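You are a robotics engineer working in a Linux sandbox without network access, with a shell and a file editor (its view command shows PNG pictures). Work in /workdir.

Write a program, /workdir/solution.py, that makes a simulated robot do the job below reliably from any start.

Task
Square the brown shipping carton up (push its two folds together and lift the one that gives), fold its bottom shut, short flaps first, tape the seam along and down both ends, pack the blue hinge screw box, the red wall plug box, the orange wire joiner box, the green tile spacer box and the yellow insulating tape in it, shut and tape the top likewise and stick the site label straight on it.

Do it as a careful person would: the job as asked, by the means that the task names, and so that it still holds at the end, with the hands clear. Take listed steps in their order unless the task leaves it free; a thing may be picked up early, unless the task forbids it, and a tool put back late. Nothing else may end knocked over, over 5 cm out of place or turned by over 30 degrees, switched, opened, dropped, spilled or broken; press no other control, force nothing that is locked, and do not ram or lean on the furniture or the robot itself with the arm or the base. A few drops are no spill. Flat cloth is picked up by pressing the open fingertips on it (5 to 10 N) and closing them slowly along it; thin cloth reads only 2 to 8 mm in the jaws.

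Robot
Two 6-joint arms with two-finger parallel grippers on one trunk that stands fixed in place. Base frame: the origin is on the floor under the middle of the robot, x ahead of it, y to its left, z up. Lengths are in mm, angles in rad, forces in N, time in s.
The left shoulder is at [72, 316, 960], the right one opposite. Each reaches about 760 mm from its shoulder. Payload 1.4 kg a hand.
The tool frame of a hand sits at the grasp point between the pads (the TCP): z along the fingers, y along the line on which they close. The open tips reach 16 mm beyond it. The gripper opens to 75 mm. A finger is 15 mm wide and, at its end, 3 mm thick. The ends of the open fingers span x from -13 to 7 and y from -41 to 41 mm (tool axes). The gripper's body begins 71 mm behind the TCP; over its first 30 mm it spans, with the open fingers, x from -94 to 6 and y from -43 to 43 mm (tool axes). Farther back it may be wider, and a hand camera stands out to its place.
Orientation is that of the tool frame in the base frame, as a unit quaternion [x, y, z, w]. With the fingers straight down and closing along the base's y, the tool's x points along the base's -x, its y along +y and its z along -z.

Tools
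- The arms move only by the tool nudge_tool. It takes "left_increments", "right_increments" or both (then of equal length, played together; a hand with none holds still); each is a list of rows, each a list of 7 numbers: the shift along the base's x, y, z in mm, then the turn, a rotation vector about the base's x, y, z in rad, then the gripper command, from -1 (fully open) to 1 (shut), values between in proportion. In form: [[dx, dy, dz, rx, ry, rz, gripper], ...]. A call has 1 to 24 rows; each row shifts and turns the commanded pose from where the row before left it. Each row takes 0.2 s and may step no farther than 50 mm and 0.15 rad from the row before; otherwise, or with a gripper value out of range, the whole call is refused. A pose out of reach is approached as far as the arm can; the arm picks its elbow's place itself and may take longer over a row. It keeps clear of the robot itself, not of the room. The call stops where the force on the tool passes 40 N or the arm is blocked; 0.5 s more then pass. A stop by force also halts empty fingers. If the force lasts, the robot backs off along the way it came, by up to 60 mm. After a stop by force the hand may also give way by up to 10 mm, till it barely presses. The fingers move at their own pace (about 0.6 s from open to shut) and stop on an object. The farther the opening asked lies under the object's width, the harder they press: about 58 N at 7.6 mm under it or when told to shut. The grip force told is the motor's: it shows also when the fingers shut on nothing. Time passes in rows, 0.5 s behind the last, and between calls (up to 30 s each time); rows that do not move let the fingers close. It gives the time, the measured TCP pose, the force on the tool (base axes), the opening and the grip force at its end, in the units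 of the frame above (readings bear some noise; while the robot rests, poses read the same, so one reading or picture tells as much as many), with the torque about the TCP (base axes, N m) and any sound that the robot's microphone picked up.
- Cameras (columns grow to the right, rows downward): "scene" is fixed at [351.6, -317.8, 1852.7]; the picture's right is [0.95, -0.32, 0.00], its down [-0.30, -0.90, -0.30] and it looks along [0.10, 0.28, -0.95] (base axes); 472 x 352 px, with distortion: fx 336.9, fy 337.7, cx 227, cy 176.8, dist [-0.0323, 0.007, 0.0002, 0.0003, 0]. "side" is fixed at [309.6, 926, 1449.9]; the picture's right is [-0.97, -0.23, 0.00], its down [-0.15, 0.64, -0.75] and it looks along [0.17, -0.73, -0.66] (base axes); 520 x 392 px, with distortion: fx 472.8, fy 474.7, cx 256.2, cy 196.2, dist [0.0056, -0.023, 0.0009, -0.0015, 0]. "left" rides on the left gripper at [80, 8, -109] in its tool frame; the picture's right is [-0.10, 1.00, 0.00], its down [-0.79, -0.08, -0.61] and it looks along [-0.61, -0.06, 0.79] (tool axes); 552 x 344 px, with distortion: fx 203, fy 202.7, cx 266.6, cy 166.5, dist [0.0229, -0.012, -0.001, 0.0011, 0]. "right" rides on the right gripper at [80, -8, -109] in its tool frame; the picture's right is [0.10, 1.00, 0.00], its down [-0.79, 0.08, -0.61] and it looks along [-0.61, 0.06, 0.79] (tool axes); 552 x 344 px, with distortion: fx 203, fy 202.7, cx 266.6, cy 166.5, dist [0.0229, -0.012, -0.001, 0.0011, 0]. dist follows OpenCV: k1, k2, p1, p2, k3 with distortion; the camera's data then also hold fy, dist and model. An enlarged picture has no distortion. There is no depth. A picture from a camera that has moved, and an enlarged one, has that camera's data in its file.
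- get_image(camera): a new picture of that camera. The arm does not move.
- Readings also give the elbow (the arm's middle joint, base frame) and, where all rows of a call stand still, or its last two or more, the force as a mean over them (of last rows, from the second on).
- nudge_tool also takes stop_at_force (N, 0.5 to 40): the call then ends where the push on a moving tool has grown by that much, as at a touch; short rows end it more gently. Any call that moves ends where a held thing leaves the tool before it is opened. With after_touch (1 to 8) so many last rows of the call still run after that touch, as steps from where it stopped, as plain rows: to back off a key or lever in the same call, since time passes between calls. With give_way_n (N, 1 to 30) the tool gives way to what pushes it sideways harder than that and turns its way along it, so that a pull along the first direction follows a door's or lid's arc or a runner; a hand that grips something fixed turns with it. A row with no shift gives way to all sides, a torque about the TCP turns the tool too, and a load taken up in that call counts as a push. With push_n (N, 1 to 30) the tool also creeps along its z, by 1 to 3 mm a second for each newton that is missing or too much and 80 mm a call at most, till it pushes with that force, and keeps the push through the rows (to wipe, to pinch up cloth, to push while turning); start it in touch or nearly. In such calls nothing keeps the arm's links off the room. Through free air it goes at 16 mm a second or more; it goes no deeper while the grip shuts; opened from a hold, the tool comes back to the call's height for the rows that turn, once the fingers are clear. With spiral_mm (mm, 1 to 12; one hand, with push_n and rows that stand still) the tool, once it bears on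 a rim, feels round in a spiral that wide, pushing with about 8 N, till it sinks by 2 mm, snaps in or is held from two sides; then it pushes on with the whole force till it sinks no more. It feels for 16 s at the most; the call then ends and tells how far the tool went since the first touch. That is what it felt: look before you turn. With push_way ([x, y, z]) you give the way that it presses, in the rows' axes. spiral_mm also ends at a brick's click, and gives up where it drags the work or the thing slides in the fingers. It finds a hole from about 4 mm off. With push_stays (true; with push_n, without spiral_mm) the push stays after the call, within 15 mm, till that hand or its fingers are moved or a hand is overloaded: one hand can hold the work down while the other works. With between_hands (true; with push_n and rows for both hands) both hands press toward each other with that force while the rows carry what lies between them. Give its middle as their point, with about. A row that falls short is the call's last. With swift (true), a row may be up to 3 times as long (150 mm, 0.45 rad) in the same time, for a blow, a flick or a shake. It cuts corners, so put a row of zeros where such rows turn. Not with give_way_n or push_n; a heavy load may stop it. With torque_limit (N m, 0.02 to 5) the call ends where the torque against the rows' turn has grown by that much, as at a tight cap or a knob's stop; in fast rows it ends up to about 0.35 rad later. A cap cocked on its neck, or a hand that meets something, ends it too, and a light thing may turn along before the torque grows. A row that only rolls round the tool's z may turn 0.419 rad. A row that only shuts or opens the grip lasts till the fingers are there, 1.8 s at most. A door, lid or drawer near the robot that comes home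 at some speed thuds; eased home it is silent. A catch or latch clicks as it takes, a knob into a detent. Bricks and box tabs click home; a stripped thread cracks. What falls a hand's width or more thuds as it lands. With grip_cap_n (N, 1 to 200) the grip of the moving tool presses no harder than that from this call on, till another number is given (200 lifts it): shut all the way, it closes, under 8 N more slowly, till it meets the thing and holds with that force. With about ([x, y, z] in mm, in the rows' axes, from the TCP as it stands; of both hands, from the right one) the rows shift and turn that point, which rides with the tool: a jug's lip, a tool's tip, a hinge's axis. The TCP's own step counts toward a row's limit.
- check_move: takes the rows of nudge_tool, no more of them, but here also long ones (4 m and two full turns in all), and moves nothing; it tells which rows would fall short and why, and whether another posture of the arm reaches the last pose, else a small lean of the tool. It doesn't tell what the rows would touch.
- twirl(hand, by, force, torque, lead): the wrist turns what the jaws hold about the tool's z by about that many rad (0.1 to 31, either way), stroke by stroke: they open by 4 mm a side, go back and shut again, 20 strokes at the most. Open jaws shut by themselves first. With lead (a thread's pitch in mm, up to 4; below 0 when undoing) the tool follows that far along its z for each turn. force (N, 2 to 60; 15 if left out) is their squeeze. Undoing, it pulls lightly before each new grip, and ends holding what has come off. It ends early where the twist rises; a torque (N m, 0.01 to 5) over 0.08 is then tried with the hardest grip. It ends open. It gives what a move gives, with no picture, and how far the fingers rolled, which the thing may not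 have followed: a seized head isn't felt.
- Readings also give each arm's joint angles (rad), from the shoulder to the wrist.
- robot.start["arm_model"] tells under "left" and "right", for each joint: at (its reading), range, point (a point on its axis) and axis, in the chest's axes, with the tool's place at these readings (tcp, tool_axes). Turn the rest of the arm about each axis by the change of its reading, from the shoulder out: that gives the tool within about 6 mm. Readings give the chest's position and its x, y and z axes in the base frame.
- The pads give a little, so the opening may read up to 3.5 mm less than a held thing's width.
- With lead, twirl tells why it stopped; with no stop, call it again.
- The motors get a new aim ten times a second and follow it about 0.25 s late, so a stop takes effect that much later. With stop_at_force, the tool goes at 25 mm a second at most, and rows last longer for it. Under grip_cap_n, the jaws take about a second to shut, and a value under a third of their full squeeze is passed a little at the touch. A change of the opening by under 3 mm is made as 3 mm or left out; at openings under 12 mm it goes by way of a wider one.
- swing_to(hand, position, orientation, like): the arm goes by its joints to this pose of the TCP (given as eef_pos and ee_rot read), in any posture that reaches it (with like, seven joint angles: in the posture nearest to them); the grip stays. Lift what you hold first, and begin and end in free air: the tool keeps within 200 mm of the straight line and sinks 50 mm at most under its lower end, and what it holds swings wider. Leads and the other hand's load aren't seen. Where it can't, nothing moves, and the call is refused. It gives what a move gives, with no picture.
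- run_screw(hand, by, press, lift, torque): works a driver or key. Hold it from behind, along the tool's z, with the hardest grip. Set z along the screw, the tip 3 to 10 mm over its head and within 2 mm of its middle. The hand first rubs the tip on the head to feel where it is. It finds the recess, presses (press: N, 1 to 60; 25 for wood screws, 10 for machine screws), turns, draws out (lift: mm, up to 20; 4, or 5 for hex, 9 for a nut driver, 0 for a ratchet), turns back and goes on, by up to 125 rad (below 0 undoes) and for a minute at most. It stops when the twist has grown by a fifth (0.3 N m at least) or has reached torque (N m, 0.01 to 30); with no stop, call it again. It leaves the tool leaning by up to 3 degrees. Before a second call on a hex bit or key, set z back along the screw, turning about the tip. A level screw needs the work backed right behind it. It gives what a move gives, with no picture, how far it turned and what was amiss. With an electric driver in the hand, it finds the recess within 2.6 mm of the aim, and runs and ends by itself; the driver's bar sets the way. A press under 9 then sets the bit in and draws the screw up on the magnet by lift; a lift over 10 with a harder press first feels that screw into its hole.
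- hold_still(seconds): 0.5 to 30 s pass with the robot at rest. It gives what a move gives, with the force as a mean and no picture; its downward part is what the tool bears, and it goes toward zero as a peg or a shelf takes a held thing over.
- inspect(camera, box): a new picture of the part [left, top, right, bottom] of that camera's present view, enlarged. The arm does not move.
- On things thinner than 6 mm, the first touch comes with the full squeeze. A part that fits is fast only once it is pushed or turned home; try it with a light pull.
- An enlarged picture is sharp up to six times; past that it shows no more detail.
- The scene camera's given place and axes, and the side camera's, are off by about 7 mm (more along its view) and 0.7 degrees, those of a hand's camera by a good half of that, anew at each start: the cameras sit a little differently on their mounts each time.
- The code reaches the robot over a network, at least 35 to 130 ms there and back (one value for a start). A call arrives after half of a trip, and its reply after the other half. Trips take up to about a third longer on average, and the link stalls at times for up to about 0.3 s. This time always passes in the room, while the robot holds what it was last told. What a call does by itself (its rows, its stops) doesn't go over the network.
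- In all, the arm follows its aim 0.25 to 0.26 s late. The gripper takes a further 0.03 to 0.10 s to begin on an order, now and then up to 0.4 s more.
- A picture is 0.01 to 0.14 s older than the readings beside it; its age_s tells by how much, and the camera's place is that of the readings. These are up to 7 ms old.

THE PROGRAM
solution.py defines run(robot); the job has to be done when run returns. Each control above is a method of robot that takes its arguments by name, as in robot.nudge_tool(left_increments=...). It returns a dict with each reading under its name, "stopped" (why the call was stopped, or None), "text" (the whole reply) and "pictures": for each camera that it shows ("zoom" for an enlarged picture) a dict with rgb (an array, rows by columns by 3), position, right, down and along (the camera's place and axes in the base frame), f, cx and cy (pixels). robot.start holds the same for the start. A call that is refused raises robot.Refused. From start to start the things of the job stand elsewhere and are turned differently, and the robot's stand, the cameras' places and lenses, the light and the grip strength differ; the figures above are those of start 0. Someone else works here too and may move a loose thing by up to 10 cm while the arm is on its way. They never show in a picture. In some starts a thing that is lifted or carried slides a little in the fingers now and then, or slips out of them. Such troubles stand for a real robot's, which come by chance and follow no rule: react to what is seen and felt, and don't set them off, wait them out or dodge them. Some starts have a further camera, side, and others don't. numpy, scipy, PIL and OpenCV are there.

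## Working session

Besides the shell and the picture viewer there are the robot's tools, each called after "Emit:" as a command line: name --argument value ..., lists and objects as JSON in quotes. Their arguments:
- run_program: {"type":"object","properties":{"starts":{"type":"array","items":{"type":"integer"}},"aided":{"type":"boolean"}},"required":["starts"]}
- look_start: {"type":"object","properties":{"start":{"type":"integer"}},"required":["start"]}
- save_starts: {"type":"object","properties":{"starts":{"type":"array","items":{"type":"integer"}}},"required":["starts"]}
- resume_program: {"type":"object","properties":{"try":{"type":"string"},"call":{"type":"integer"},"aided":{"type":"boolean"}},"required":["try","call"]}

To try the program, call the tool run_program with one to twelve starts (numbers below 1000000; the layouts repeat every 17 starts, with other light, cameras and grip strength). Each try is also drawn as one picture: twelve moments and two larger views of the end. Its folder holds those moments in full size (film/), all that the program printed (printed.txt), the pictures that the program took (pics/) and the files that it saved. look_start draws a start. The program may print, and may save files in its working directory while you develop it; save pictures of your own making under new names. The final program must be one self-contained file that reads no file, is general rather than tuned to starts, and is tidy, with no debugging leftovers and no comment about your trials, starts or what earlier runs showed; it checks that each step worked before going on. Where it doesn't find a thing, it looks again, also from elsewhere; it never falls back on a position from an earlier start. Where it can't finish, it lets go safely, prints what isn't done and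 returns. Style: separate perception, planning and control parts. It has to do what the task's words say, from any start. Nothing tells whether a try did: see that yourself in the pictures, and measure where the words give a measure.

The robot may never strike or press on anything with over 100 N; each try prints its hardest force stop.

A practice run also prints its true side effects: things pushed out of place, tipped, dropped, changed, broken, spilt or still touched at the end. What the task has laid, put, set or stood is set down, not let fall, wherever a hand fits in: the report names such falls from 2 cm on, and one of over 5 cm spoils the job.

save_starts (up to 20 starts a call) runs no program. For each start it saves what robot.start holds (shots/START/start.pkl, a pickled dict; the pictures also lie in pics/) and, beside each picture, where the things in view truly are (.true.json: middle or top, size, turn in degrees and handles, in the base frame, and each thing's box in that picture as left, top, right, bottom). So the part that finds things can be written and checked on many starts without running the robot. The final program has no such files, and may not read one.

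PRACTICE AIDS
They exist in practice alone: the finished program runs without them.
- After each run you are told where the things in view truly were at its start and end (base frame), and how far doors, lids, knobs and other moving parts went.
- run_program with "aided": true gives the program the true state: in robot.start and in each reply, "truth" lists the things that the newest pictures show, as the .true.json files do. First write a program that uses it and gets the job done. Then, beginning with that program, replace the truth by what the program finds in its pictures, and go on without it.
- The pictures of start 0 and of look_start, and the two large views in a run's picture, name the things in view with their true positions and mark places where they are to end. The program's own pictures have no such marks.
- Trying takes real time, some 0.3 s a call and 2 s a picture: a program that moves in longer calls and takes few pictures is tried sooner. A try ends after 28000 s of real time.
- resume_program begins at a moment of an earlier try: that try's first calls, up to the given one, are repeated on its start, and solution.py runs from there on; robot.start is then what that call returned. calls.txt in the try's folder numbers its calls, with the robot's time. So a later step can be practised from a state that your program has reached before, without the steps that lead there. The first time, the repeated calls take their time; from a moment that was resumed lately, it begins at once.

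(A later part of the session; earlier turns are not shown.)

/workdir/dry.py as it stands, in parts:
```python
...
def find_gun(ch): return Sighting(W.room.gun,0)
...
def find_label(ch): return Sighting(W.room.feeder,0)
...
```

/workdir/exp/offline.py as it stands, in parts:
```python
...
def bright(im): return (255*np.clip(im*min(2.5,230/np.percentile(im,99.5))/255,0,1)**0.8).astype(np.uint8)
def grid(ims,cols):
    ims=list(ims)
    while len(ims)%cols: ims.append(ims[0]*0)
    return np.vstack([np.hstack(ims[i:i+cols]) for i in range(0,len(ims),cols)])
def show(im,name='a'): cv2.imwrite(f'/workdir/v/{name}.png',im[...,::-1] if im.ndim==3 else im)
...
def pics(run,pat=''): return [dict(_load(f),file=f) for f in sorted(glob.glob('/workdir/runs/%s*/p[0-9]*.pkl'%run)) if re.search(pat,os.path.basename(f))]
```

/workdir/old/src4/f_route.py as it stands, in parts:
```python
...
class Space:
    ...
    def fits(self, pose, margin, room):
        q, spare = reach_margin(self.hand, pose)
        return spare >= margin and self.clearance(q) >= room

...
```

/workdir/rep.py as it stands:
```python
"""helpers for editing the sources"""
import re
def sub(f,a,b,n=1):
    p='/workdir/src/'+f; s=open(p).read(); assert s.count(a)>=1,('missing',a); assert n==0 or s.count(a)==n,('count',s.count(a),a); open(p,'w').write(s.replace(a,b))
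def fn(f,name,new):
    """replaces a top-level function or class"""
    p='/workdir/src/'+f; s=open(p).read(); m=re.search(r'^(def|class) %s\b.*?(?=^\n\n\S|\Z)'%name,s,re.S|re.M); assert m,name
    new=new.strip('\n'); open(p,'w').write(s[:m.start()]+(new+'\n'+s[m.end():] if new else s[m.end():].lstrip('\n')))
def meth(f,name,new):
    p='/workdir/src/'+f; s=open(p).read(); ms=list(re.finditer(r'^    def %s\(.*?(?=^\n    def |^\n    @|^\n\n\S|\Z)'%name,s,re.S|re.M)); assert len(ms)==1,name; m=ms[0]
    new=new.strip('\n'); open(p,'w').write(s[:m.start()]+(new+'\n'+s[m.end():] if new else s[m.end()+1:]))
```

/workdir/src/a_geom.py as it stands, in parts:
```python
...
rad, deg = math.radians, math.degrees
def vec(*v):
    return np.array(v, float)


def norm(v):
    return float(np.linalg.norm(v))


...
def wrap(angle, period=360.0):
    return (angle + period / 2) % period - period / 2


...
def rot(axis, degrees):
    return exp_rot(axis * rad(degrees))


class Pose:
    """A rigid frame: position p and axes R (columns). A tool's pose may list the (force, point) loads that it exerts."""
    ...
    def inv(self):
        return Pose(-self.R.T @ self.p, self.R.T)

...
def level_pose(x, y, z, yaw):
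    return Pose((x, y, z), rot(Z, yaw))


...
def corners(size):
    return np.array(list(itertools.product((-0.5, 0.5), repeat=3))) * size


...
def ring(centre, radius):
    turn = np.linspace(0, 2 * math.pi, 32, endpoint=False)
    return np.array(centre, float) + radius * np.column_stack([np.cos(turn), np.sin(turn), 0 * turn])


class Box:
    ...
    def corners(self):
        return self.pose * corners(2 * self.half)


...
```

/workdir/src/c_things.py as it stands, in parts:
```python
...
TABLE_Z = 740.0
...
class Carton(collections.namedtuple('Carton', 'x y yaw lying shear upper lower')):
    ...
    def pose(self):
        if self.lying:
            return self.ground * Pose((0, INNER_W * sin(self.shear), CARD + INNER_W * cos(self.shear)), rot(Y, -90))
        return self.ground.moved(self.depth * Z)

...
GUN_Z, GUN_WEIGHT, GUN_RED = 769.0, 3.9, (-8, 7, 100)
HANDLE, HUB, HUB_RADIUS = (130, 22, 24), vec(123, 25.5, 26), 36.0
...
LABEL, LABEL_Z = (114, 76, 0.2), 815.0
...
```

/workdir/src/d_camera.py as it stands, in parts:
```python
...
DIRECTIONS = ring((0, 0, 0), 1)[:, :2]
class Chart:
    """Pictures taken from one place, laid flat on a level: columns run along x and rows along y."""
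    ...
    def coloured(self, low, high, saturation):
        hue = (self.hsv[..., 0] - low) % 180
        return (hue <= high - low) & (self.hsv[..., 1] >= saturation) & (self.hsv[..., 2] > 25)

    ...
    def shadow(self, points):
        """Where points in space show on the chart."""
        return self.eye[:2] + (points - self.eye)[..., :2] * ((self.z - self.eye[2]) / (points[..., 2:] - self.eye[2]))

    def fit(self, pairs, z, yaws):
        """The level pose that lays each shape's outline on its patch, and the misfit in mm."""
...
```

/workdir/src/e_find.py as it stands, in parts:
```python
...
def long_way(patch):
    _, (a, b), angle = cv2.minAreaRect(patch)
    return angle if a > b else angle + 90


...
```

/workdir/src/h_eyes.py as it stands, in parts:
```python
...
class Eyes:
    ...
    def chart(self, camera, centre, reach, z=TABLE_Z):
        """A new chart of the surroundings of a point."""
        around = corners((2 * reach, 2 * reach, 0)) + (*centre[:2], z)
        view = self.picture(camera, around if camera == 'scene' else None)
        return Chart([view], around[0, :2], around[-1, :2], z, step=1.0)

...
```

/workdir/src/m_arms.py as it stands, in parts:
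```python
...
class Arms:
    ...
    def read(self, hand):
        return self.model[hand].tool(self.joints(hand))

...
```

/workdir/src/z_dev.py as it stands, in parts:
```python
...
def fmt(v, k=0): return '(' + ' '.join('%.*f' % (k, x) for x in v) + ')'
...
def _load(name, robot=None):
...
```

View /workdir/v/a.png

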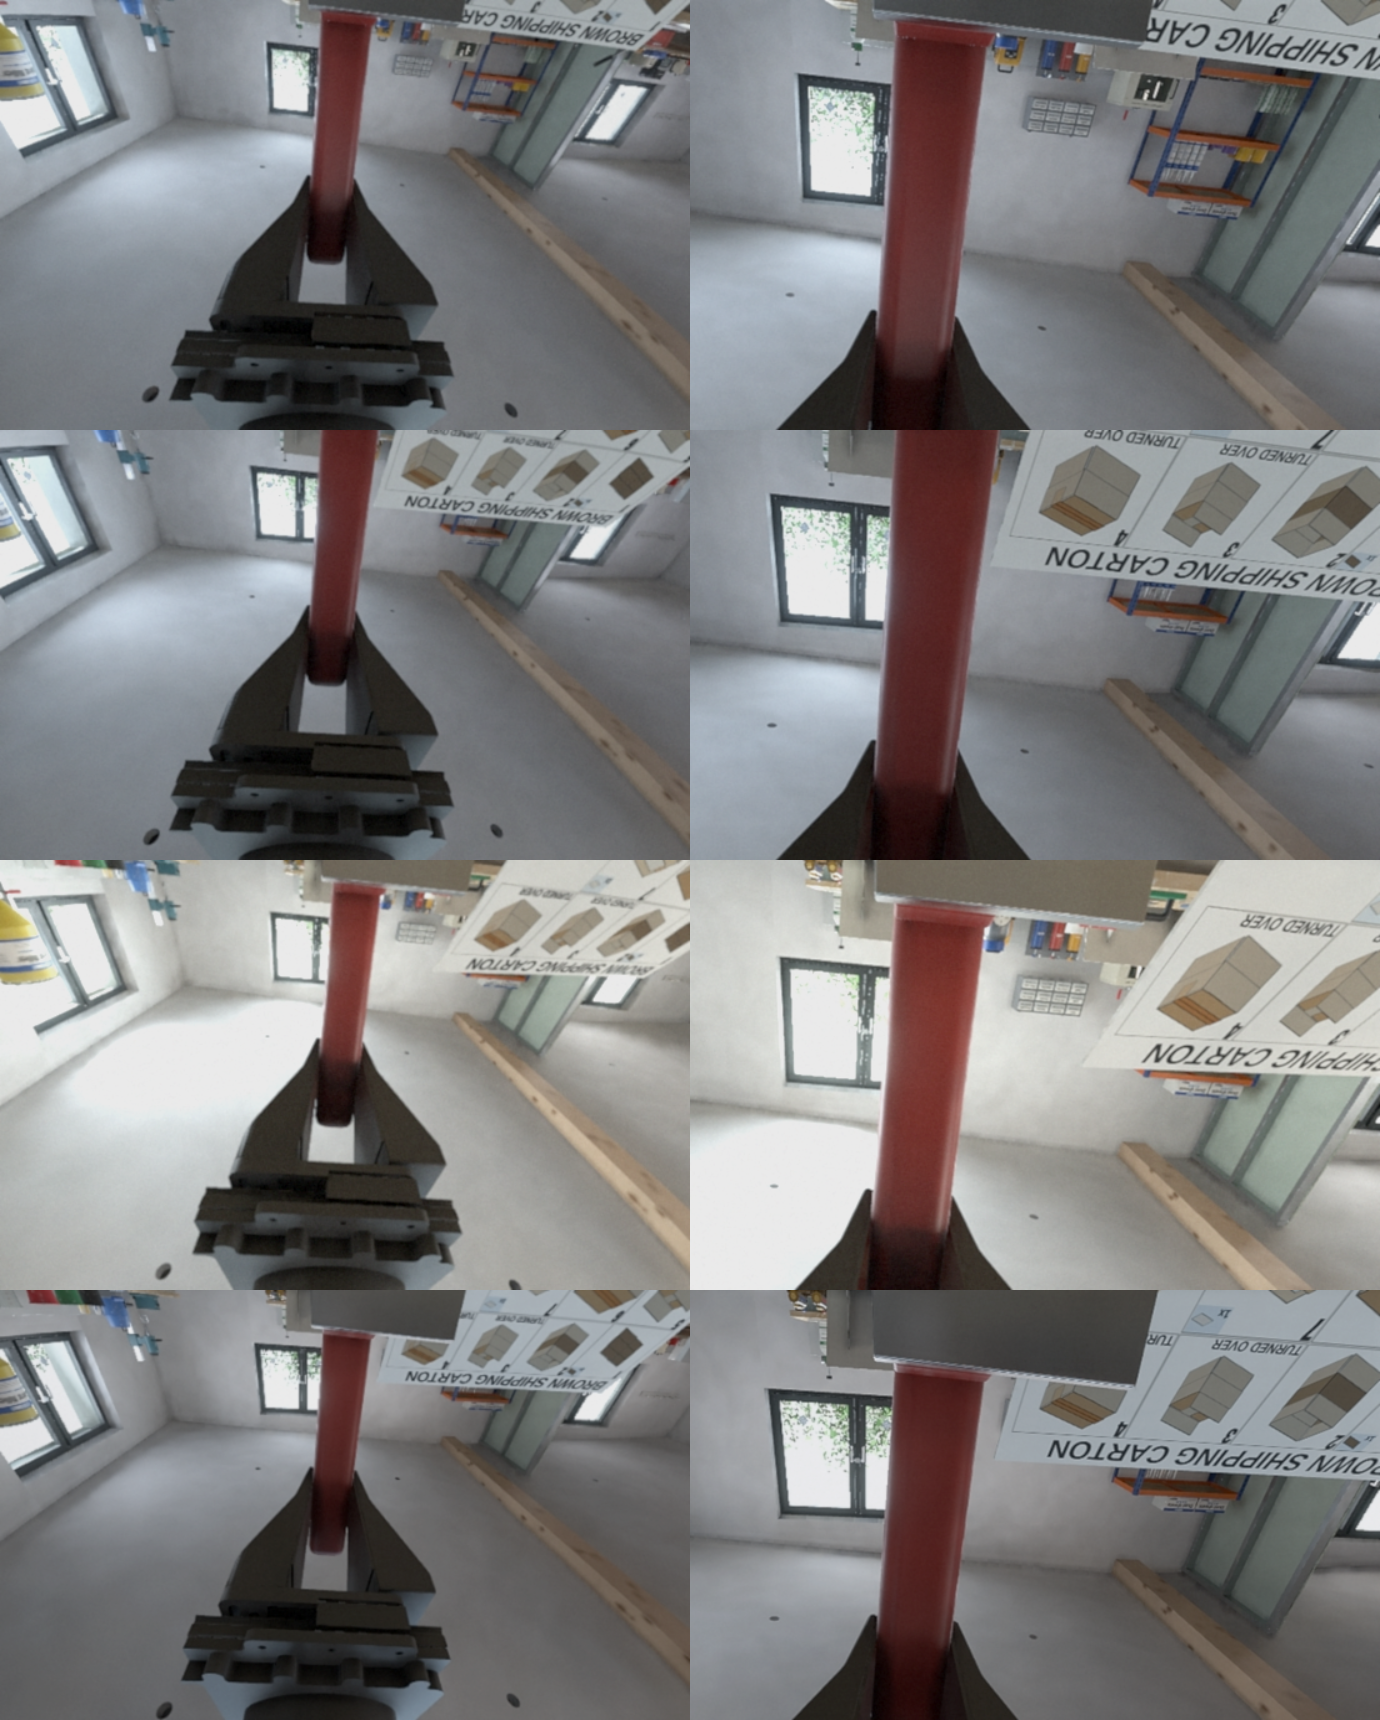

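```bash
cd /workdir && export OMP_NUM_THREADS=1 && cat exp/rollsnap.py; cat > exp/t8.py <<'E'
exec(open('/workdir/exp/offline.py').read())
ims=[]
for run in ('072_start3','072_start5','072_start10'):
    P=pics(run,'tape_.*_scene')
    print(run,len(P),P[0]['view'].pose.p)
    for a in P[:3]: ims.append(cv2.resize(bright(a['view'].rgb),(470,352)))
show(grid(ims,3))
import glob
C=np.array([_load(f)['view'].pose.p for f in glob.glob('/workdir/runs/07[2-4]*/p0007*')]); print(C.T)
E
python3 exp/t8.py; sed -n '/^class View/,$p' src/d_camera.py; sed -n '1,60p' src/e_find.py
```

```text
_roll = roll
def roll(w, K, *st, **k):
    if len(st) == 2 and len(st[1]) == 4:
        pts = w.arms.read('right') * w.arms.load['right'].pose * np.array([ROLLER, (0, 0, 0), HUB])
        w.eyes.picture('scene', np.vstack([pts + 70, pts - 70]))
    _roll(w, K, *st, **k)
072_start3 4 [  37.8 -513.6 2162.6]
072_start5 4 [ 143.5  193.  1893.2]
072_start10 4 [  11.1   -3.5 2205.4]
[[  10.6   35.   -38.7  591.2  138.8  581.5  238.6  296.6  281.2   35.   521.2  591.2  100.2  184.4  138.8  127.9   48.4  591.2  126.1  119.   238.6   35. ]
 [   5.2 -515.8  -90.5  199.2  190.   -42.3  193.6  111.3  143.1 -515.8  -83.6  199.2  290.9 -303.2  190.  -482.4 -423.3  199.2 -104.6  183.5  193.6 -515.8]
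 [2201.1 2170.3 1813.  1892.  1892.6 2215.1 1899.  1888.  1922.9 2170.3 1857.8 1892.  2188.5 1875.4 1892.6 2171.2 2187.3 1892.  2221.9 1899.8 1899.  2170.3]]
class View:
    """A picture with the pinhole camera that took it."""

    def __init__(self, picture, pose=None):
        self.rgb = np.ascontiguousarray(picture['rgb'])
        axes = np.column_stack([picture['right'], picture['down'], picture['along']])
        self.pose = pose or Pose(picture['position'], Rotation.from_matrix(axes).as_matrix())
        self.K = np.array([[picture['f'], 0, picture['cx']], [0, picture.get('fy', picture['f']), picture['cy']], [0, 0, 1.]])
        self.dist = np.array(picture.get('dist', np.zeros(5)), float)
        self.size = np.array(self.rgb.shape[1::-1])

    def seen_from(self, pose):
        view = copy.copy(self)
        view.pose = pose
        return view

    def project(self, points):
        c = self.pose.inv() * points
        depth = np.maximum(c[..., 2], 1e-3)
        x, y = np.clip(c[..., 0] / depth, -9, 9), np.clip(c[..., 1] / depth, -9, 9)
        k1, k2, p1, p2 = self.dist[:4]
        r2 = np.minimum(x * x + y * y, 2.8)
        g = 1 + k1 * r2 + k2 * r2 * r2
        u = x * g + 2 * p1 * x * y + p2 * (r2 + 2 * x * x)
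        v = y * g + p1 * (r2 + 2 * y * y) + 2 * p2 * x * y
        return np.stack([self.K[0, 0] * u + self.K[0, 2], self.K[1, 1] * v + self.K[1, 2]], -1)

    def normalised(self, pixels):
        return cv2.undistortPoints(pixels.reshape(-1, 1, 2), self.K, self.dist).reshape(pixels.shape)

    def inside(self, pixels, margin=0):
        return np.all((pixels >= margin) & (pixels <= self.size - 1 - margin), -1)

    def sample(self, points):
        """Colours at a 2-D array of points in space, and which of the points the picture shows."""
        pixels = self.project(points).astype(np.float32)
        seen = self.inside(pixels, 1) & ((points - self.pose.p) @ self.pose.R[:, 2] > 20)
        return cv2.remap(self.rgb, pixels[..., 0], pixels[..., 1], cv2.INTER_LINEAR), seen

    def window(self, points):
        """The box of pixels, shaped like the picture, that holds the points."""
        pixels = self.project(points)
        low, high = pixels.min(0), pixels.max(0)
        half = np.clip(((high - low) / self.size).max(), 1 / 6, 1) * self.size / 2
        middle = np.clip((low + high) / 2, half, self.size - half)
        return [int(round(v)) for v in (*(middle - half), *(middle + half))]


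def disc(radius):
    return cv2.getStructuringElement(cv2.MORPH_ELLIPSE, (2 * round(radius) + 1,) * 2)


DIRECTIONS = ring((0, 0, 0), 1)[:, :2]


class Chart:
    """Pictures taken from one place, laid flat on a level: columns run along x and rows along y."""

    def __init__(self, views, low, high, z, step=1.25):
        self.eye, self.low, self.z, self.step = views[0].pose.p, np.array(low, float), z, step
        x, y = np.meshgrid(np.arange(low[0], high[0], step), np.arange(low[1], high[1], step))
        self.points = np.dstack([x, y, np.full_like(x, z)])
        self.paint(views)

    def paint(self, views):
        self.rgb = np.zeros(self.points.shape, np.uint8)
        for view in views:
            colours, seen = view.sample(self.points)
            self.rgb[seen] = colours[seen]
        self.hsv = cv2.cvtColor(cv2.GaussianBlur(self.rgb, (0, 0), 0.8), cv2.COLOR_RGB2HSV).astype(np.int16)

    def coloured(self, low, high, saturation):
        hue = (self.hsv[..., 0] - low) % 180
        return (hue <= high - low) & (self.hsv[..., 1] >= saturation) & (self.hsv[..., 2] > 25)

    def patches(self, mask, least, close=3.0, thin=2.0):
        """Convex outlines (x, y) of the mask's patches of at least that area, the largest first."""
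        mask = cv2.morphologyEx(mask.astype(np.uint8), cv2.MORPH_CLOSE, disc(close / self.step))
        cv2.drawContours(mask, cv2.findContours(mask, cv2.RETR_EXTERNAL, cv2.CHAIN_APPROX_SIMPLE)[0], -1, 1, cv2.FILLED)
        mask = cv2.morphologyEx(mask, cv2.MORPH_OPEN, disc(thin / self.step))
        hulls = [cv2.convexHull(c) for c in cv2.findContours(mask, cv2.RETR_EXTERNAL, cv2.CHAIN_APPROX_SIMPLE)[0]]
        hulls = [(self.low + self.step * h[:, 0]).astype(np.float32) for h in hulls]
        return sorted((h for h in hulls if cv2.contourArea(h) >= least), key=cv2.contourArea, reverse=True)

    def shadow(self, points):
        """Where points in space show on the chart."""
        return self.eye[:2] + (points - self.eye)[..., :2] * ((self.z - self.eye[2]) / (points[..., 2:] - self.eye[2]))

    def fit(self, pairs, z, yaws):
        """The level pose that lays each shape's outline on its patch, and the misfit in mm."""
        reach = [(patch @ DIRECTIONS.T).max(0) for _, patch in pairs]

        def misfit(x):
            pose = level_pose(x[0], x[1], z, x[2])
            gaps = np.concatenate([(self.shadow(pose * shape) @ DIRECTIONS.T).max(0) - r for (shape, _), r in zip(pairs, reach)])
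            return gaps - np.clip(np.median(gaps), -1.5, 1.5)

        best = min((least_squares(misfit, [*pairs[0][1].mean(0), yaw], loss='cauchy') for yaw in yaws), key=lambda r: r.cost)
        return level_pose(best.x[0], best.x[1], z, best.x[2]), float(np.sqrt(np.mean(best.fun ** 2)))


# ======================================================================================
# PERCEPTION: things on the table, by their coloured outlines
# ======================================================================================
Sighting = collections.namedtuple('Sighting', 'pose misfit')
NOT_SEEN = Sighting(None, math.inf)


def best_of(fits):
    return min((Sighting(*f) for f in fits), key=lambda s: s.misfit, default=NOT_SEEN)


def long_way(patch):
    _, (a, b), angle = cv2.minAreaRect(patch)
    return angle if a > b else angle + 90


def find_goods(chart, goods):
    """Tries the full colour and a paler one, for faces that glare."""
    (length, width, height), (low, high, saturation) = goods.size, goods.colour
    shape = np.vstack([ring((0, 0, s * height / 2), length / 2) for s in (-1, 1)]) if goods.round else corners(goods.size)
    patches = [p for share in (1, 0.75) for p in chart.patches(chart.coloured(low, high, share * saturation), 0.3 * length * width)[:5]]
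    return best_of(chart.fit([(shape, p)], TABLE_Z + height / 2, long_way(p) + (vec(0) if goods.round else vec(0, -35, 35, 90)))
                   for p in patches if cv2.contourArea(p) < 4.5 * length * width)


def shows_goods(view, carton, goods):
    """Whether a thing's colour shows inside the open carton."""
    chart = Chart([view], carton.pose.p[:2] - 130, carton.pose.p[:2] + 130, TABLE_Z + 45)
    patches = chart.patches(chart.coloured(*goods.colour), 0.15 * goods.size[0] * goods.size[1])
    return any(carton.covers(np.append(patch.mean(0), 0)) for patch in patches)


def find_gun(chart):
    """By its red handle and its red hub, which may glare."""
    low, high, saturation = GUN_RED
    fits = []
    for share in (1, 0.7, 0.4):
        for handle, hub in itertools.permutations(chart.patches(chart.coloured(low, high, share * saturation), 1500, close=1.5)[:6], 2):
            way = np.subtract(cv2.minAreaRect(hub)[0], cv2.minAreaRect(handle)[0])
            if 0.7 < norm(way) / norm(HUB[:2]) < 1.6:
                fits.append(chart.fit([(corners(HANDLE), handle), (ring(HUB, HUB_RADIUS), hub)], GUN_Z, [deg(math.atan2(way[1], way[0])) - 11]))
    return best_of(fits)


def find_label(chart):
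    """The white label, on a chart at its own height; its fixed end is the one with the dark feeder behind it."""
    blue, area = cv2.GaussianBlur(chart.rgb[..., 2], (0, 0), 0.8), LABEL[0] * LABEL[1]
    patches = [p for level in range(70, 250, 15) for p in chart.patches(blue > level, 0.6 * area, close=4, thin=7)]
    patches = sorted(patches, key=lambda p: abs(cv2.contourArea(p) - area))[:8]
    found = best_of(chart.fit([(corners(vec(*LABEL) - (3, 3, 0)), p)], chart.z, [long_way(p)]) for p in patches)
    if found.pose is None:
        return found
    beside = np.array([[x, y, 0] for x in (48, 56, 64) for y in (-48, 48)] + [[70, y, 0] for y in (-25, 0, 25)])
    ways = [found.pose, found.pose * Pose(R=rot(Z, 180))]
    pixels = [(((way * beside)[:, :2] - chart.low) / chart.step).astype(int).clip(0, np.array(blue.shape[::-1]) - 1) for way in ways]
    return Sighting(ways[int(np.argmin([chart.hsv[p[:, 1], p[:, 0], 2].mean() for p in pixels]))], found.misfit)
```

View /workdir/v/a.png

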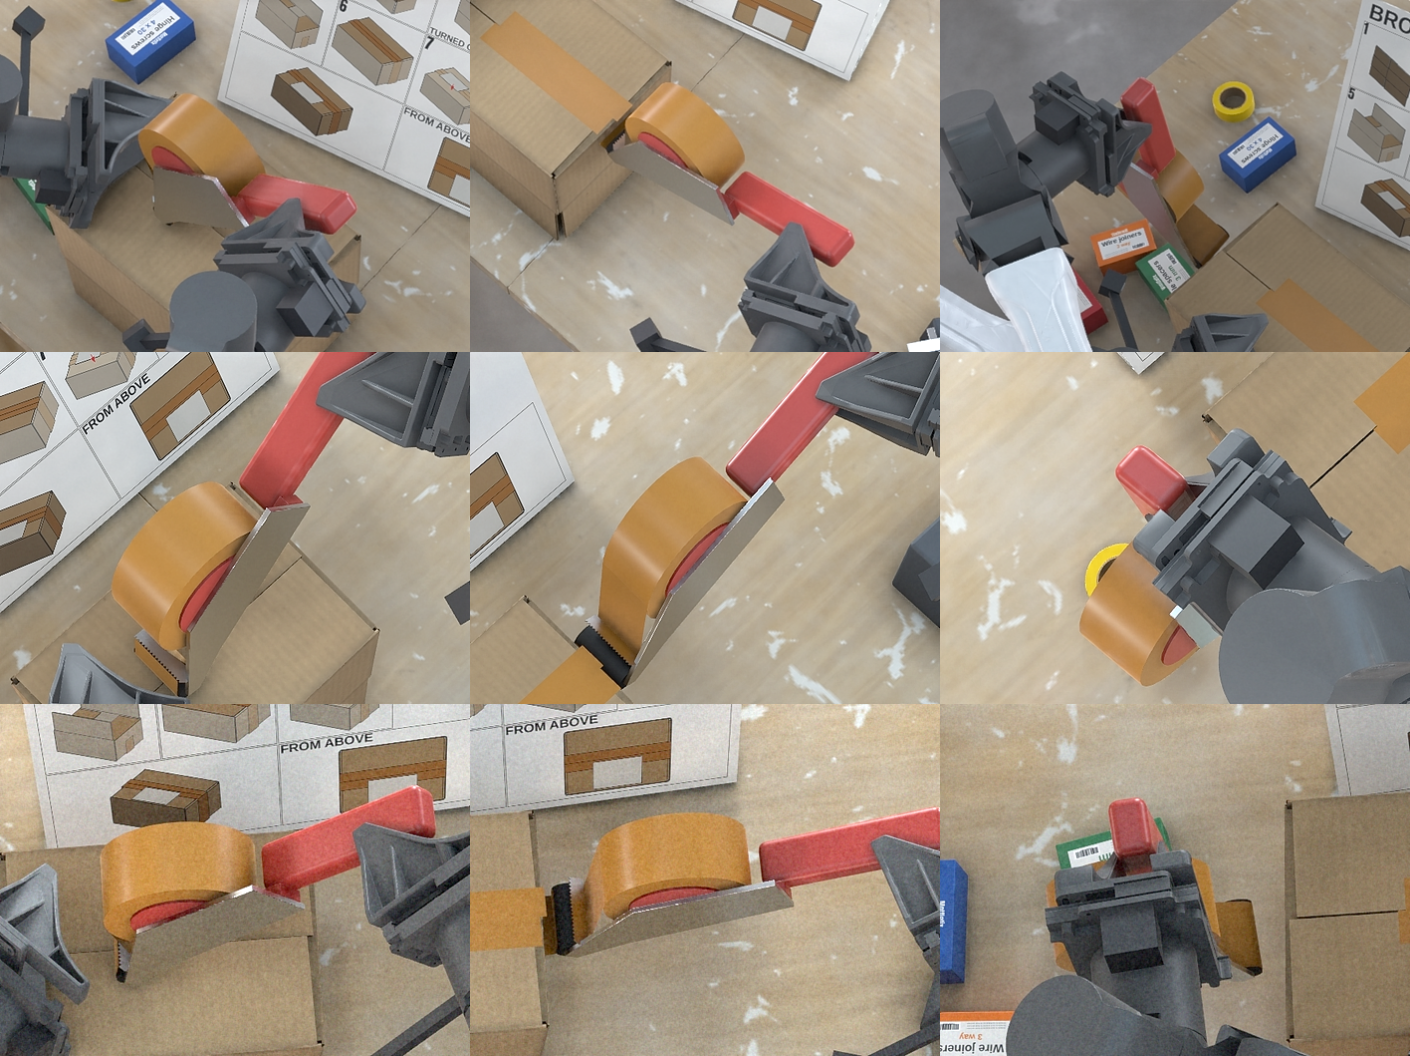

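```bash
cd /workdir && export OMP_NUM_THREADS=1 && ./lg 074_15 0 0 'gun|THINGS' | tail -12 | cut -c1-200; ./lg 074_13 0 0 'gun|THINGS' | cut -c1-200 | awk 'NR<11 || NR>19'; ./lg 074 0 0 'grip_gun:8' | awk '{printf "%s ", ($1=="#####"? "\n"$2 : $5 $8)}'; python3 - <<'E'
exec(open('/workdir/exp/offline.py').read())
for s in (2,3,5,6,8,9,11,12,13,14,15,16):
    P=pics('074_start%d'%s,'sight_gun_right'); o=[]
    for a in P[:4]:
        t=a['truth']['red tape gun']
        v=a['view']; c=np.array(t['centre'])
        g=find_gun(Chart([v],c[:2]-260,c[:2]+260,TABLE_Z,1.0))
        if g.pose: o.append('%s %.1f m%.1f'%(fmt(g.pose.p-t['handles'][0]),wrap(g.pose.yaw-t['yaw']),g.misfit))
    print(s,*o)
E
```

```text
##### 074_start15
   THINGS blu (5 4 0) -1, red (6 4 0) 1, ora (6 2 0) -0, gre (4 3 0) -0, yel (7 3 0) 90, gun (4 -1 0) -0.3, label (-1 -2 0) -0.1 | carton L(406 -20) y-13.0 s-88 (0 0 0 0) TRUE L(404 -20) y-13.0 s-88 (
#63 sight_gun:10 R(412 -371 877) e(2 2 1) F(0 0 0) w75.0
#66 grip_gun:2 R(413 -371 876) e(3 3 0) F(0 0 0) w44.0
#68 grip_gun:3 R(412 -373 797) e(3 1 3) F(0 0 0) w44.0
#70 grip_gun:4 R(410 -374 794) e(3 2 2) F(1 1 0) w44.0
#72 grip_gun:5 R(410 -376 757) e(3 0 4) F(0 0 0) w44.0
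#74 grip_gun:7 R(409 -375 756) e(2 -1 4) F(0 0 0) w44.0
#76 grip_gun:8 R(409 -374 754) e(2 0 2) F(0 0 0) w22.1
#78 take_gun:5 R(482 -374 910) e(-128 1 -86) F(1 0 0) w0.0 stopped in row 16 (right hand): the held thing left the tool; the commanded pose is now the measured one
##### 074_start13
   THINGS red (2 0 0) -1, ora (4 2 0) 1, gre (4 1 0) 0, yel (4 0 0) 29, gun (3 1 0) 0.0, label (-102 -90 0) -90.6 | carton L(372 0) y-0.3 s-88 (0 0 0 0) TRUE L(370 0) y0.0 s-88 (0 0 0 0) | board (669 
#65 sight_gun:10 R(281 -413 879) e(1 -1 3) F(0 0 1) w74.9
#68 grip_gun:2 R(281 -412 878) e(1 -1 2) F(-1 -1 1) w43.9
#70 grip_gun:3 R(279 -413 796) e(2 -1 2) F(0 1 2) w43.9
#72 grip_gun:4 R(276 -413 794) e(2 -1 2) F(0 0 0) w43.9
#74 grip_gun:5 R(277 -413 760) e(2 -1 6) F(1 2 6) w43.9
#76 grip_gun:7 R(278 -412 756) e(3 1 7) F(0 2 6) w43.6
#78 grip_gun:8 R(277 -413 751) e(2 -1 1) F(1 -1 1) w22.0
#80 take_gun:5 R(389 -411 951) e(-88 -7 -46) F(0 -1 0) w22.0
#108 put_gun_back:15 R(280 -413 846) e(0 0 -2) F(0 0 -2) w43.9
#110 sight_gun:2 R(280 -413 847) e(0 0 -1) F(0 -1 0) w74.9
#112 sight_gun:10 R(277 -412 875) e(1 0 -1) F(0 1 -2) w74.9
#115 sight_gun:10 R(286 -418 876) e(2 1 0) F(-2 0 0) w74.9
#118 grip_gun:2 R(286 -418 877) e(2 1 1) F(1 1 0) w45.0
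#120 grip_gun:3 R(286 -419 796) e(3 -1 2) F(-1 0 1) w45.0
#122 grip_gun:4 R(284 -418 794) e(4 -1 2) F(1 0 0) w45.0
#124 grip_gun:4 R(282 -417 793) e(3 0 1) F(-2 0 0) w45.0
#126 grip_gun:4 R(282 -417 793) e(2 1 0) F(-1 0 0) w45.0
#128 grip_gun:5 R(285 -417 769) e(5 1 14) F(1 4 11) w44.6
   !! TROUBLE at grip_gun:6 the fingers do not get down round the tape gun's handle

074_start11 754)2) 755)-1) 755)1) 755)2) 
074_start12 755)2) 754)2) 752)1) 754)2) 753)2) 
074_start13 751)1) 
074_start14 754)0) 755)0) 755)0) 756)2) 755)1) 
074_start15 754)2) 
074_start16 756)2) 754)1) 753)1) 754)1) 
074_start2 755)0) 754)0) 
074_start3 753)1) 753)1) 757)2) 756)2) 753)4) 
074_start5 755)1) 756)1) 755)-1) 
074_start6 755)2) 754)-1) 756)0) 757)-2) 753)-3) 
074_start8 753)0) 754)0) 754)-1) 754)-2) 755)-1) 
074_start9 754)1) 755)3) 756)-2) 755)1) 2 (-2 -1 0) 0.4 m1.8 (-2 -1 0) 0.1 m1.6 (-2 -1 0) 0.1 m1.7
3 (3 -1 0) -0.1 m1.6 (4 -1 0) 0.8 m1.7 (2 -3 0) 0.5 m1.7 (4 -1 0) 0.3 m1.6
5 (7 1 0) 0.7 m1.6 (8 1 0) 0.5 m1.6 (7 -0 0) 0.7 m1.6 (8 2 0) -0.4 m1.7
6 (7 1 0) 1.7 m2.0 (7 2 0) 0.9 m1.8 (5 0 0) 0.8 m2.1 (7 3 0) 0.7 m2.0
8 (3 -1 0) 0.2 m1.4 (4 -1 0) 0.2 m1.4 (3 -3 0) -0.3 m1.3 (4 -1 0) 0.7 m1.5
9 (3 -3 0) 0.9 m1.8 (4 -1 0) 0.4 m1.7 (4 -3 0) 0.6 m1.9 (2 -2 0) 0.9 m1.8
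11 (2 -3 0) 1.0 m1.6 (1 -2 0) -0.4 m1.3 (1 -3 0) 0.0 m1.4 (4 -4 0) 0.7 m1.7
12 (8 -2 0) 1.4 m1.9 (8 -2 0) 1.2 m1.8 (8 -4 0) 1.0 m1.8 (8 -1 0) 0.3 m2.0
13 (3 0 0) 0.5 m1.6 (3 -0 0) -0.2 m1.6 (2 -0 0) -0.1 m1.8
14 (3 -2 0) 0.8 m1.4 (4 -0 0) 0.6 m1.5 (1 -2 0) 0.4 m1.5 (3 -2 0) 0.5 m1.5
15 (7 -1 0) -0.2 m1.3
16 (7 -3 0) 0.5 m1.5 (10 -1 0) 0.6 m1.6 (7 -4 0) 0.3 m1.5 (9 -1 0) 0.5 m1.4
```

```bash
cd /workdir && export OMP_NUM_THREADS=1 && ./lg 074 0 0 'THINGS' | sed 's/| carton.*//' | cut -c1-190 | paste - - | sed 's/##### 074_start//; s/THINGS//' ; python3 - <<'E'
exec(open('/workdir/exp/offline.py').read())
P=pics('074_start13','survey'); V=[a['view'] for a in P]
ch=Chart(V,(150,-750),(750,650),LABEL_Z,1.6); print(find_label(Chart(V,(150,-750),(750,-200),LABEL_Z)))
show(np.hstack([cv2.resize(bright(V[0].rgb),(700,525)),cv2.resize(np.ascontiguousarray(bright(ch.rgb).transpose(1,0,2)[::-1,::-1]),(1000,428)).repeat(1,0)[:525] if 0 else np.pad(cv2.resize(np.ascontiguousarray(bright(ch.rgb).transpose(1,0,2)[::-1,::-1]),(1000,428)),((0,97),(0,0),(0,0)))]))
E
grep -n "^PARKED\|^READY\|^CALIBRATION_JOINTS" -A2 src/*.py | cut -c1-220
```

```text
11	    blu (-2 1 0) 1, red (-2 1 0) -1, ora (-2 1 0) -1, gre (-1 0 0) -1, yel (0 0 0) -76, gun (1 -2 0) 0.6, label (-3 -4 0) 0.4 
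12	    blu (5 0 0) 0, red (4 0 0) -1, ora (5 1 0) 0, gre (5 1 0) 1, yel (5 0 0) -86, gun (7 0 0) 0.6, label (3 -2 0) -0.4 
13	    red (2 0 0) -1, ora (4 2 0) 1, gre (4 1 0) 0, yel (4 0 0) 29, gun (3 1 0) 0.0, label (-102 -90 0) -90.6 
14	    blu (-3 1 0) 1, red (-3 1 0) 1, ora (-4 2 0) -1, gre (-3 2 0) -1, yel (-2 2 0) 6, gun (1 -1 0) 0.5, label (-3 -4 0) 0.6 
15	    blu (5 4 0) -1, red (6 4 0) 1, ora (6 2 0) -0, gre (4 3 0) -0, yel (7 3 0) 90, gun (4 -1 0) -0.3, label (-1 -2 0) -0.1 
16	    blu (4 -1 0) 0, red (4 -1 0) -1, ora (4 -1 0) -1, gre (5 -1 0) 0, yel (5 0 0) -77, gun (7 -1 0) -0.1, label (4 -4 0) -0.5 
2	    blu (0 -2 0) 0, red (-1 -1 0) -2, ora (-2 -1 0) -1, gre (-1 -2 0) -0, yel (-1 -3 0) 89, gun (-1 0 0) 0.0, label (-6 0 0) 0.1 
3	    blu (5 -3 0) 1, red (5 -1 0) 0, ora (6 -1 0) -0, gre (5 -2 0) 1, yel (6 -3 0) 27, gun (4 -1 0) -0.1, label (-1 -2 0) -0.2 
5	    blu (4 -2 0) 0, red (4 -1 0) -1, ora (4 -2 0) 0, gre (4 -2 0) 1, yel (4 -2 0) -8, gun (6 0 0) 0.4, label (3 -2 0) -0.6 
6	    blu (1 3 0) 0, red (2 3 0) 1, ora (2 4 0) 0, gre (1 4 0) 1, yel (1 5 0) -48, gun (8 5 0) 0.7, label (6 3 0) -0.6 
8	    blu (3 2 0) 0, red (2 2 0) -1, ora (4 -1 0) -1, gre (4 1 0) -1, yel (4 1 0) 22, gun (1 -2 0) -0.2, label (-4 -3 0) -1.2 
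9	    blu (-3 0 0) -0, red (-3 -1 0) -1, ora (-2 0 0) 1, gre (-3 0 0) -0, yel (-3 1 0) 54, gun (1 0 0) 0.3, label (-2 0 0) -0.1 
Sighting(pose=<__main__.Pose object at 0x7fe9c6bb27b0>, misfit=3.77267046580977)
src/k_poses.py:7:PARKED = vec(-1.45, -0.15, 1.75, 1.45, 1.57, 0)
src/k_poses.py:8:READY = vec(-0.75, -0.1, 1.55, 1.2, 1.57, 0)
src/k_poses.py:9:CALIBRATION_JOINTS = ((-0.46, 0.4, 2.04, 0.77, 0.91, 1.79), (0.0, 0.45, 1.3, 1.25, 1.57, 0.6), (0.72, 0.9, 1.01, 1.35, 1.53, 0.38),
src/k_poses.py-10-                      (0.63, 0.98, 0.8, 1.32, 1.46, -1.27), (0.82, 0.19, 2.36, -0.29, 1.53, -1.87),
src/k_poses.py-11-                      (0.54, -0.22, 2.79, -0.29, 1.66, -1.88), (-0.86, 0.46, 1.86, 1.18, 0.79, -0.49))
```

View /workdir/v/a.png

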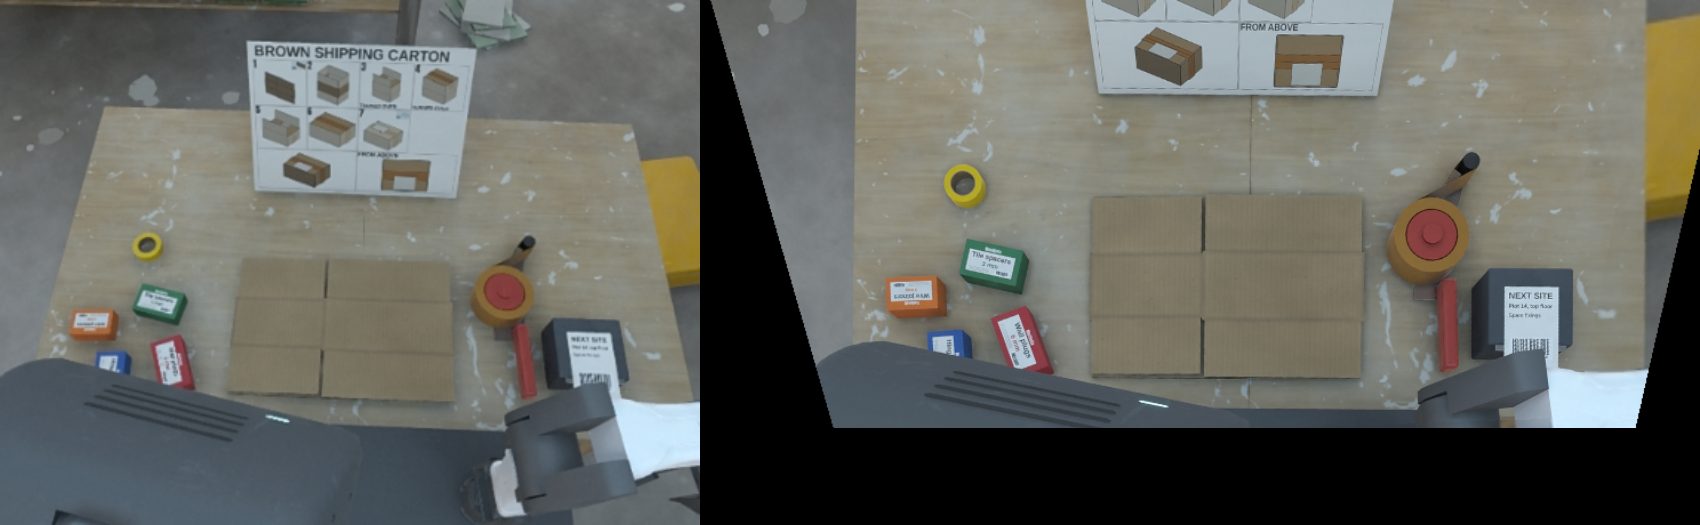

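```bash
cd /workdir && export OMP_NUM_THREADS=1 && cat > exp/t9.py <<'E'
exec(open('/workdir/exp/offline.py').read())
for s in sys.argv[2:]:
    run=sys.argv[1]+'_start'+s
    S=pics(run,'survey')[:7]; V=[a['view'] for a in S]; t=np.array(S[0]['truth']['site label']['centre']); o=[]
    for vs in [V]+[[a['view']] for a in pics(run,'look_round_right')]:
        f=find_label(Chart(vs,(150,-750),(750,-200),LABEL_Z))
        o.append('-' if f.pose is None else '%s%.1f'%('+' if norm(f.pose.p-t)<30 else 'X',f.misfit))
    print(s,*o)
E
python3 exp/t9.py 074 2 3 5 6 8 9 & python3 exp/t9.py 074 11 12 13 14 15 16; wait; sed -n '/^def flat_site/,/^def on_flat/p' src/k_poses.py | head -50; cat src/a_geom.py | sed -n '/^class Pose/,/^class Box/p' | head -70
```

```text
11 +1.0 X7.9 +4.7 X12.9 - - X13.3 X13.2
12 +1.0 X10.1 +5.1 X18.7 - - X8.8 +4.1
13 X3.8 X29.4 X17.3 X29.6 - - X47.1 +11.7
14 +1.0 X8.8 +2.9 X12.4 - - X13.7 X10.4
15 +0.8 X7.9 +1.3 X38.1 - - - X11.3
16 +0.9 X10.2 +0.8 X11.9 - - X7.3 +10.6
2 +1.1 X10.5 +2.0 X5.4 - - X27.7 X10.9
3 +0.7 X4.2 +7.9 X13.8 - - X17.0 X19.1
5 +0.8 X80.7 X57.6 X11.5 - - X48.2 X8.0
6 X0.9 X6.0 X5.1 X47.0 - - X63.7 X6.5
8 +0.9 X9.4 +1.0 X9.9 - - X11.2 X11.7
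9 +0.9 +5.9 +0.9 X14.4 - - X19.5 X14.8
def flat_site(room, arms):
    """Where to square the flat carton up: within both arms' reach, clear of the other things, and little moved."""
    now, boxes = room.carton, room.boxes(without=('carton',))
    everything, fixtures = Obstacles(boxes), Obstacles(room.boxes(without=('carton', *GOODS)))
    left, right = (Space(arms[hand], hand_balls(0), boxes) for hand in HANDS)
    rim = [(x, y, 12) for x, y in ((-137, -290), (137, -290), (137, 130), (-137, 130))]
    outline = np.vstack([beads(a, b, 4, 15) for a, b in zip(rim, rim[1:] + rim[:1])])

    def cost(carton):
        sliding = [(placed(outline, now.ground.blend(carton.ground, t)), 15 * t - 5) for t in (0.5, 1)]
        fixed, loose = (max(0, max(wanted - things.clearance(balls) for balls, wanted in sliding)) for things in (fixtures, everything))
        eases = (left.ease(wedge(carton, -150, 20), 14), left.ease(before_top_flap(carton.but(shear=0).pose), 6),
                 right.ease(at_right_fold(carton, -301, 10), 6))
        return 5 * fixed + loose + 4 * (26 - sum(eases)) + 0.5 * abs(carton.x - 485) + 0.2 * abs(carton.y - SITE[1]) + 2 * abs(carton.yaw)

    best = min((now.but(x=x, y=y, yaw=yaw) for x in range(445, 516, 14) for y in range(-45, 130, 14) for yaw in (-8, 0, 8)), key=cost)
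    near = norm(np.subtract(best[:2], now[:2])) < 16 and abs(best.yaw - now.yaw) < 5
    return now if near or cost(now) < cost(best) + 30 else best


def on_flat_carton(carton, hand, height, force=(0, 0, 0)):
class Pose:
    """A rigid frame: position p and axes R (columns). A tool's pose may list the (force, point) loads that it exerts."""

    def __init__(self, p=(0, 0, 0), R=None, loads=()):
        self.p, self.R, self.loads = np.array(p, float), np.eye(3) if R is None else np.array(R, float), loads

    def __mul__(self, other):
        if isinstance(other, Pose):
            return Pose(self.p + self.R @ other.p, self.R @ other.R)
        return np.asarray(other, float) @ self.R.T + self.p

    def inv(self):
        return Pose(-self.R.T @ self.p, self.R.T)

    def moved(self, shift):
        return Pose(self.p + shift, self.R)

    def backed(self, distance):
        return self.moved(-distance * self.R[:, 2])

    def turned(self, R, about):
        return Pose(about + R @ (self.p - about), R @ self.R)

    def pushing(self, force, point):
        return Pose(self.p, self.R, self.loads + ((np.array(force, float), point),))

    def touch_first(self):
        """This pose without its loads and then with them, so that the tool lands on the spot before it presses."""
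        return [Pose(self.p, self.R), self]

    def blend(self, other, t):
        return Pose(self.p + t * (other.p - self.p), exp_rot(t * log_rot(other.R @ self.R.T)) @ self.R)

    def angle_to(self, other):
        return deg(norm(log_rot(other.R @ self.R.T)))

    @property
    def yaw(self):
        return deg(math.atan2(self.R[1, 0], self.R[0, 0]))


def level_pose(x, y, z, yaw):
    return Pose((x, y, z), rot(Z, yaw))


def tool_axes(along, camera_side):
    """Tool axes with the fingers pointing `along` and the hand camera toward `camera_side`."""
    z = unit(along)
    x = unit(camera_side - z * np.dot(camera_side, z))
    return np.column_stack([x, np.cross(z, x), z])


def heading(pitch, azimuth=0.0, roll=0.0):
    """Tool axes with the fingers pitched down and swung to the left; unrolled, the camera is under the hand."""
    return rot(Z, azimuth) @ rot(Y, 90 + pitch) @ rot(Z, roll)


def corners(size):
    return np.array(list(itertools.product((-0.5, 0.5), repeat=3))) * size


def lattice(length, width):
    """Points all over a level rectangle."""
    return np.array([(x, y, 0) for x in np.linspace(-length / 2, length / 2, 9) for y in np.linspace(-width / 2, width / 2, 9)])


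def ring(centre, radius):
    turn = np.linspace(0, 2 * math.pi, 32, endpoint=False)
    return np.array(centre, float) + radius * np.column_stack([np.cos(turn), np.sin(turn), 0 * turn])
```

```bash
cd /workdir && export OMP_NUM_THREADS=1 && python3 - <<'E'
from rep import *
meth('d_camera.py','fit','''    def fit(self, pairs, plane, yaws):
        """The pose, slid and turned in a plane, that lays each shape's outline on its patch, and the misfit in mm."""
        reach = [(patch @ DIRECTIONS.T).max(0) for _, patch in pairs]

        def place(x):
            return plane * level_pose(x[0], x[1], 0, x[2])

        def misfit(x):
            gaps = np.concatenate([(self.shadow(place(x) * shape) @ DIRECTIONS.T).max(0) - r for (shape, _), r in zip(pairs, reach)])
            return gaps - np.clip(np.median(gaps), -1.5, 1.5)

        x, y, _ = plane.inv() * (*pairs[0][1].mean(0), self.z)
        best = min((least_squares(misfit, [x, y, yaw], loss='cauchy') for yaw in yaws), key=lambda r: r.cost)
        return place(best.x), float(np.sqrt(np.mean(best.fun ** 2)))
''')
sub('e_find.py',"chart.fit([(shape, p)], TABLE_Z + height / 2, long_way(p)","chart.fit([(shape, p)], Pose((TABLE_Z + height / 2) * Z), long_way(p)")
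sub('e_find.py',"""                fits.append(chart.fit([(corners(HANDLE), handle), (ring(HUB, HUB_RADIUS), hub)], GUN_Z, [deg(math.atan2(way[1], way[0])) - 11]))""",
"""                pairs = [(corners(HANDLE), handle), (ring(HUB, HUB_RADIUS), hub)]
                fits.append(chart.fit(pairs, Pose(GUN_Z * Z), [deg(math.atan2(way[1], way[0])) - 11]))""")
sub('e_find.py',"p)], chart.z, [long_way(p)])","p)], Pose(chart.z * Z), [long_way(p)])")
E
grep -n "\.fit(" src/*.py | cut -c1-150; cat > exp/t10.py <<'E'
exec(open('/workdir/exp/offline.py').read())
ims=[]
for run in ('072_start3','072_start5','072_start10'):
    a=pics(run,'tape_.*_scene')[1]; g=a['tools']['right']*Pose((30,0,22),rot(Y,-18))
    c=g*vec(90,0,0); ch=Chart([a['view']],c[:2]-(100,190),c[:2]+(100,190),g.p[2],0.5)
    im=bright(ch.rgb).copy()
    for col,rgb in ((GUN_RED,(255,255,0)),((9,22,140),(0,255,0))):
        m=ch.coloured(*col)
        for cn in cv2.findContours(m.astype(np.uint8),cv2.RETR_EXTERNAL,cv2.CHAIN_APPROX_SIMPLE)[0]: cv2.drawContours(im,[cn],-1,rgb,1)
    ims.append(np.ascontiguousarray(im.transpose(1,0,2)[::-1,::-1]))
    s=ch.hsv[...,1]; ims.append(np.ascontiguousarray(np.dstack([s]*3).astype(np.uint8).transpose(1,0,2)[::-1,::-1]))
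show(grid(ims,2))
E
python3 exp/t10.py
```

```text
src/e_find.py:24:    return best_of(chart.fit([(shape, p)], Pose((TABLE_Z + height / 2) * Z), long_way(p) + (vec(0) if goods.round else vec(0, -35, 35
src/e_find.py:44:                fits.append(chart.fit(pairs, Pose(GUN_Z * Z), [deg(math.atan2(way[1], way[0])) - 11]))
src/e_find.py:53:    found = best_of(chart.fit([(corners(vec(*LABEL) - (3, 3, 0)), p)], Pose(chart.z * Z), [long_way(p)]) for p in patches)
```

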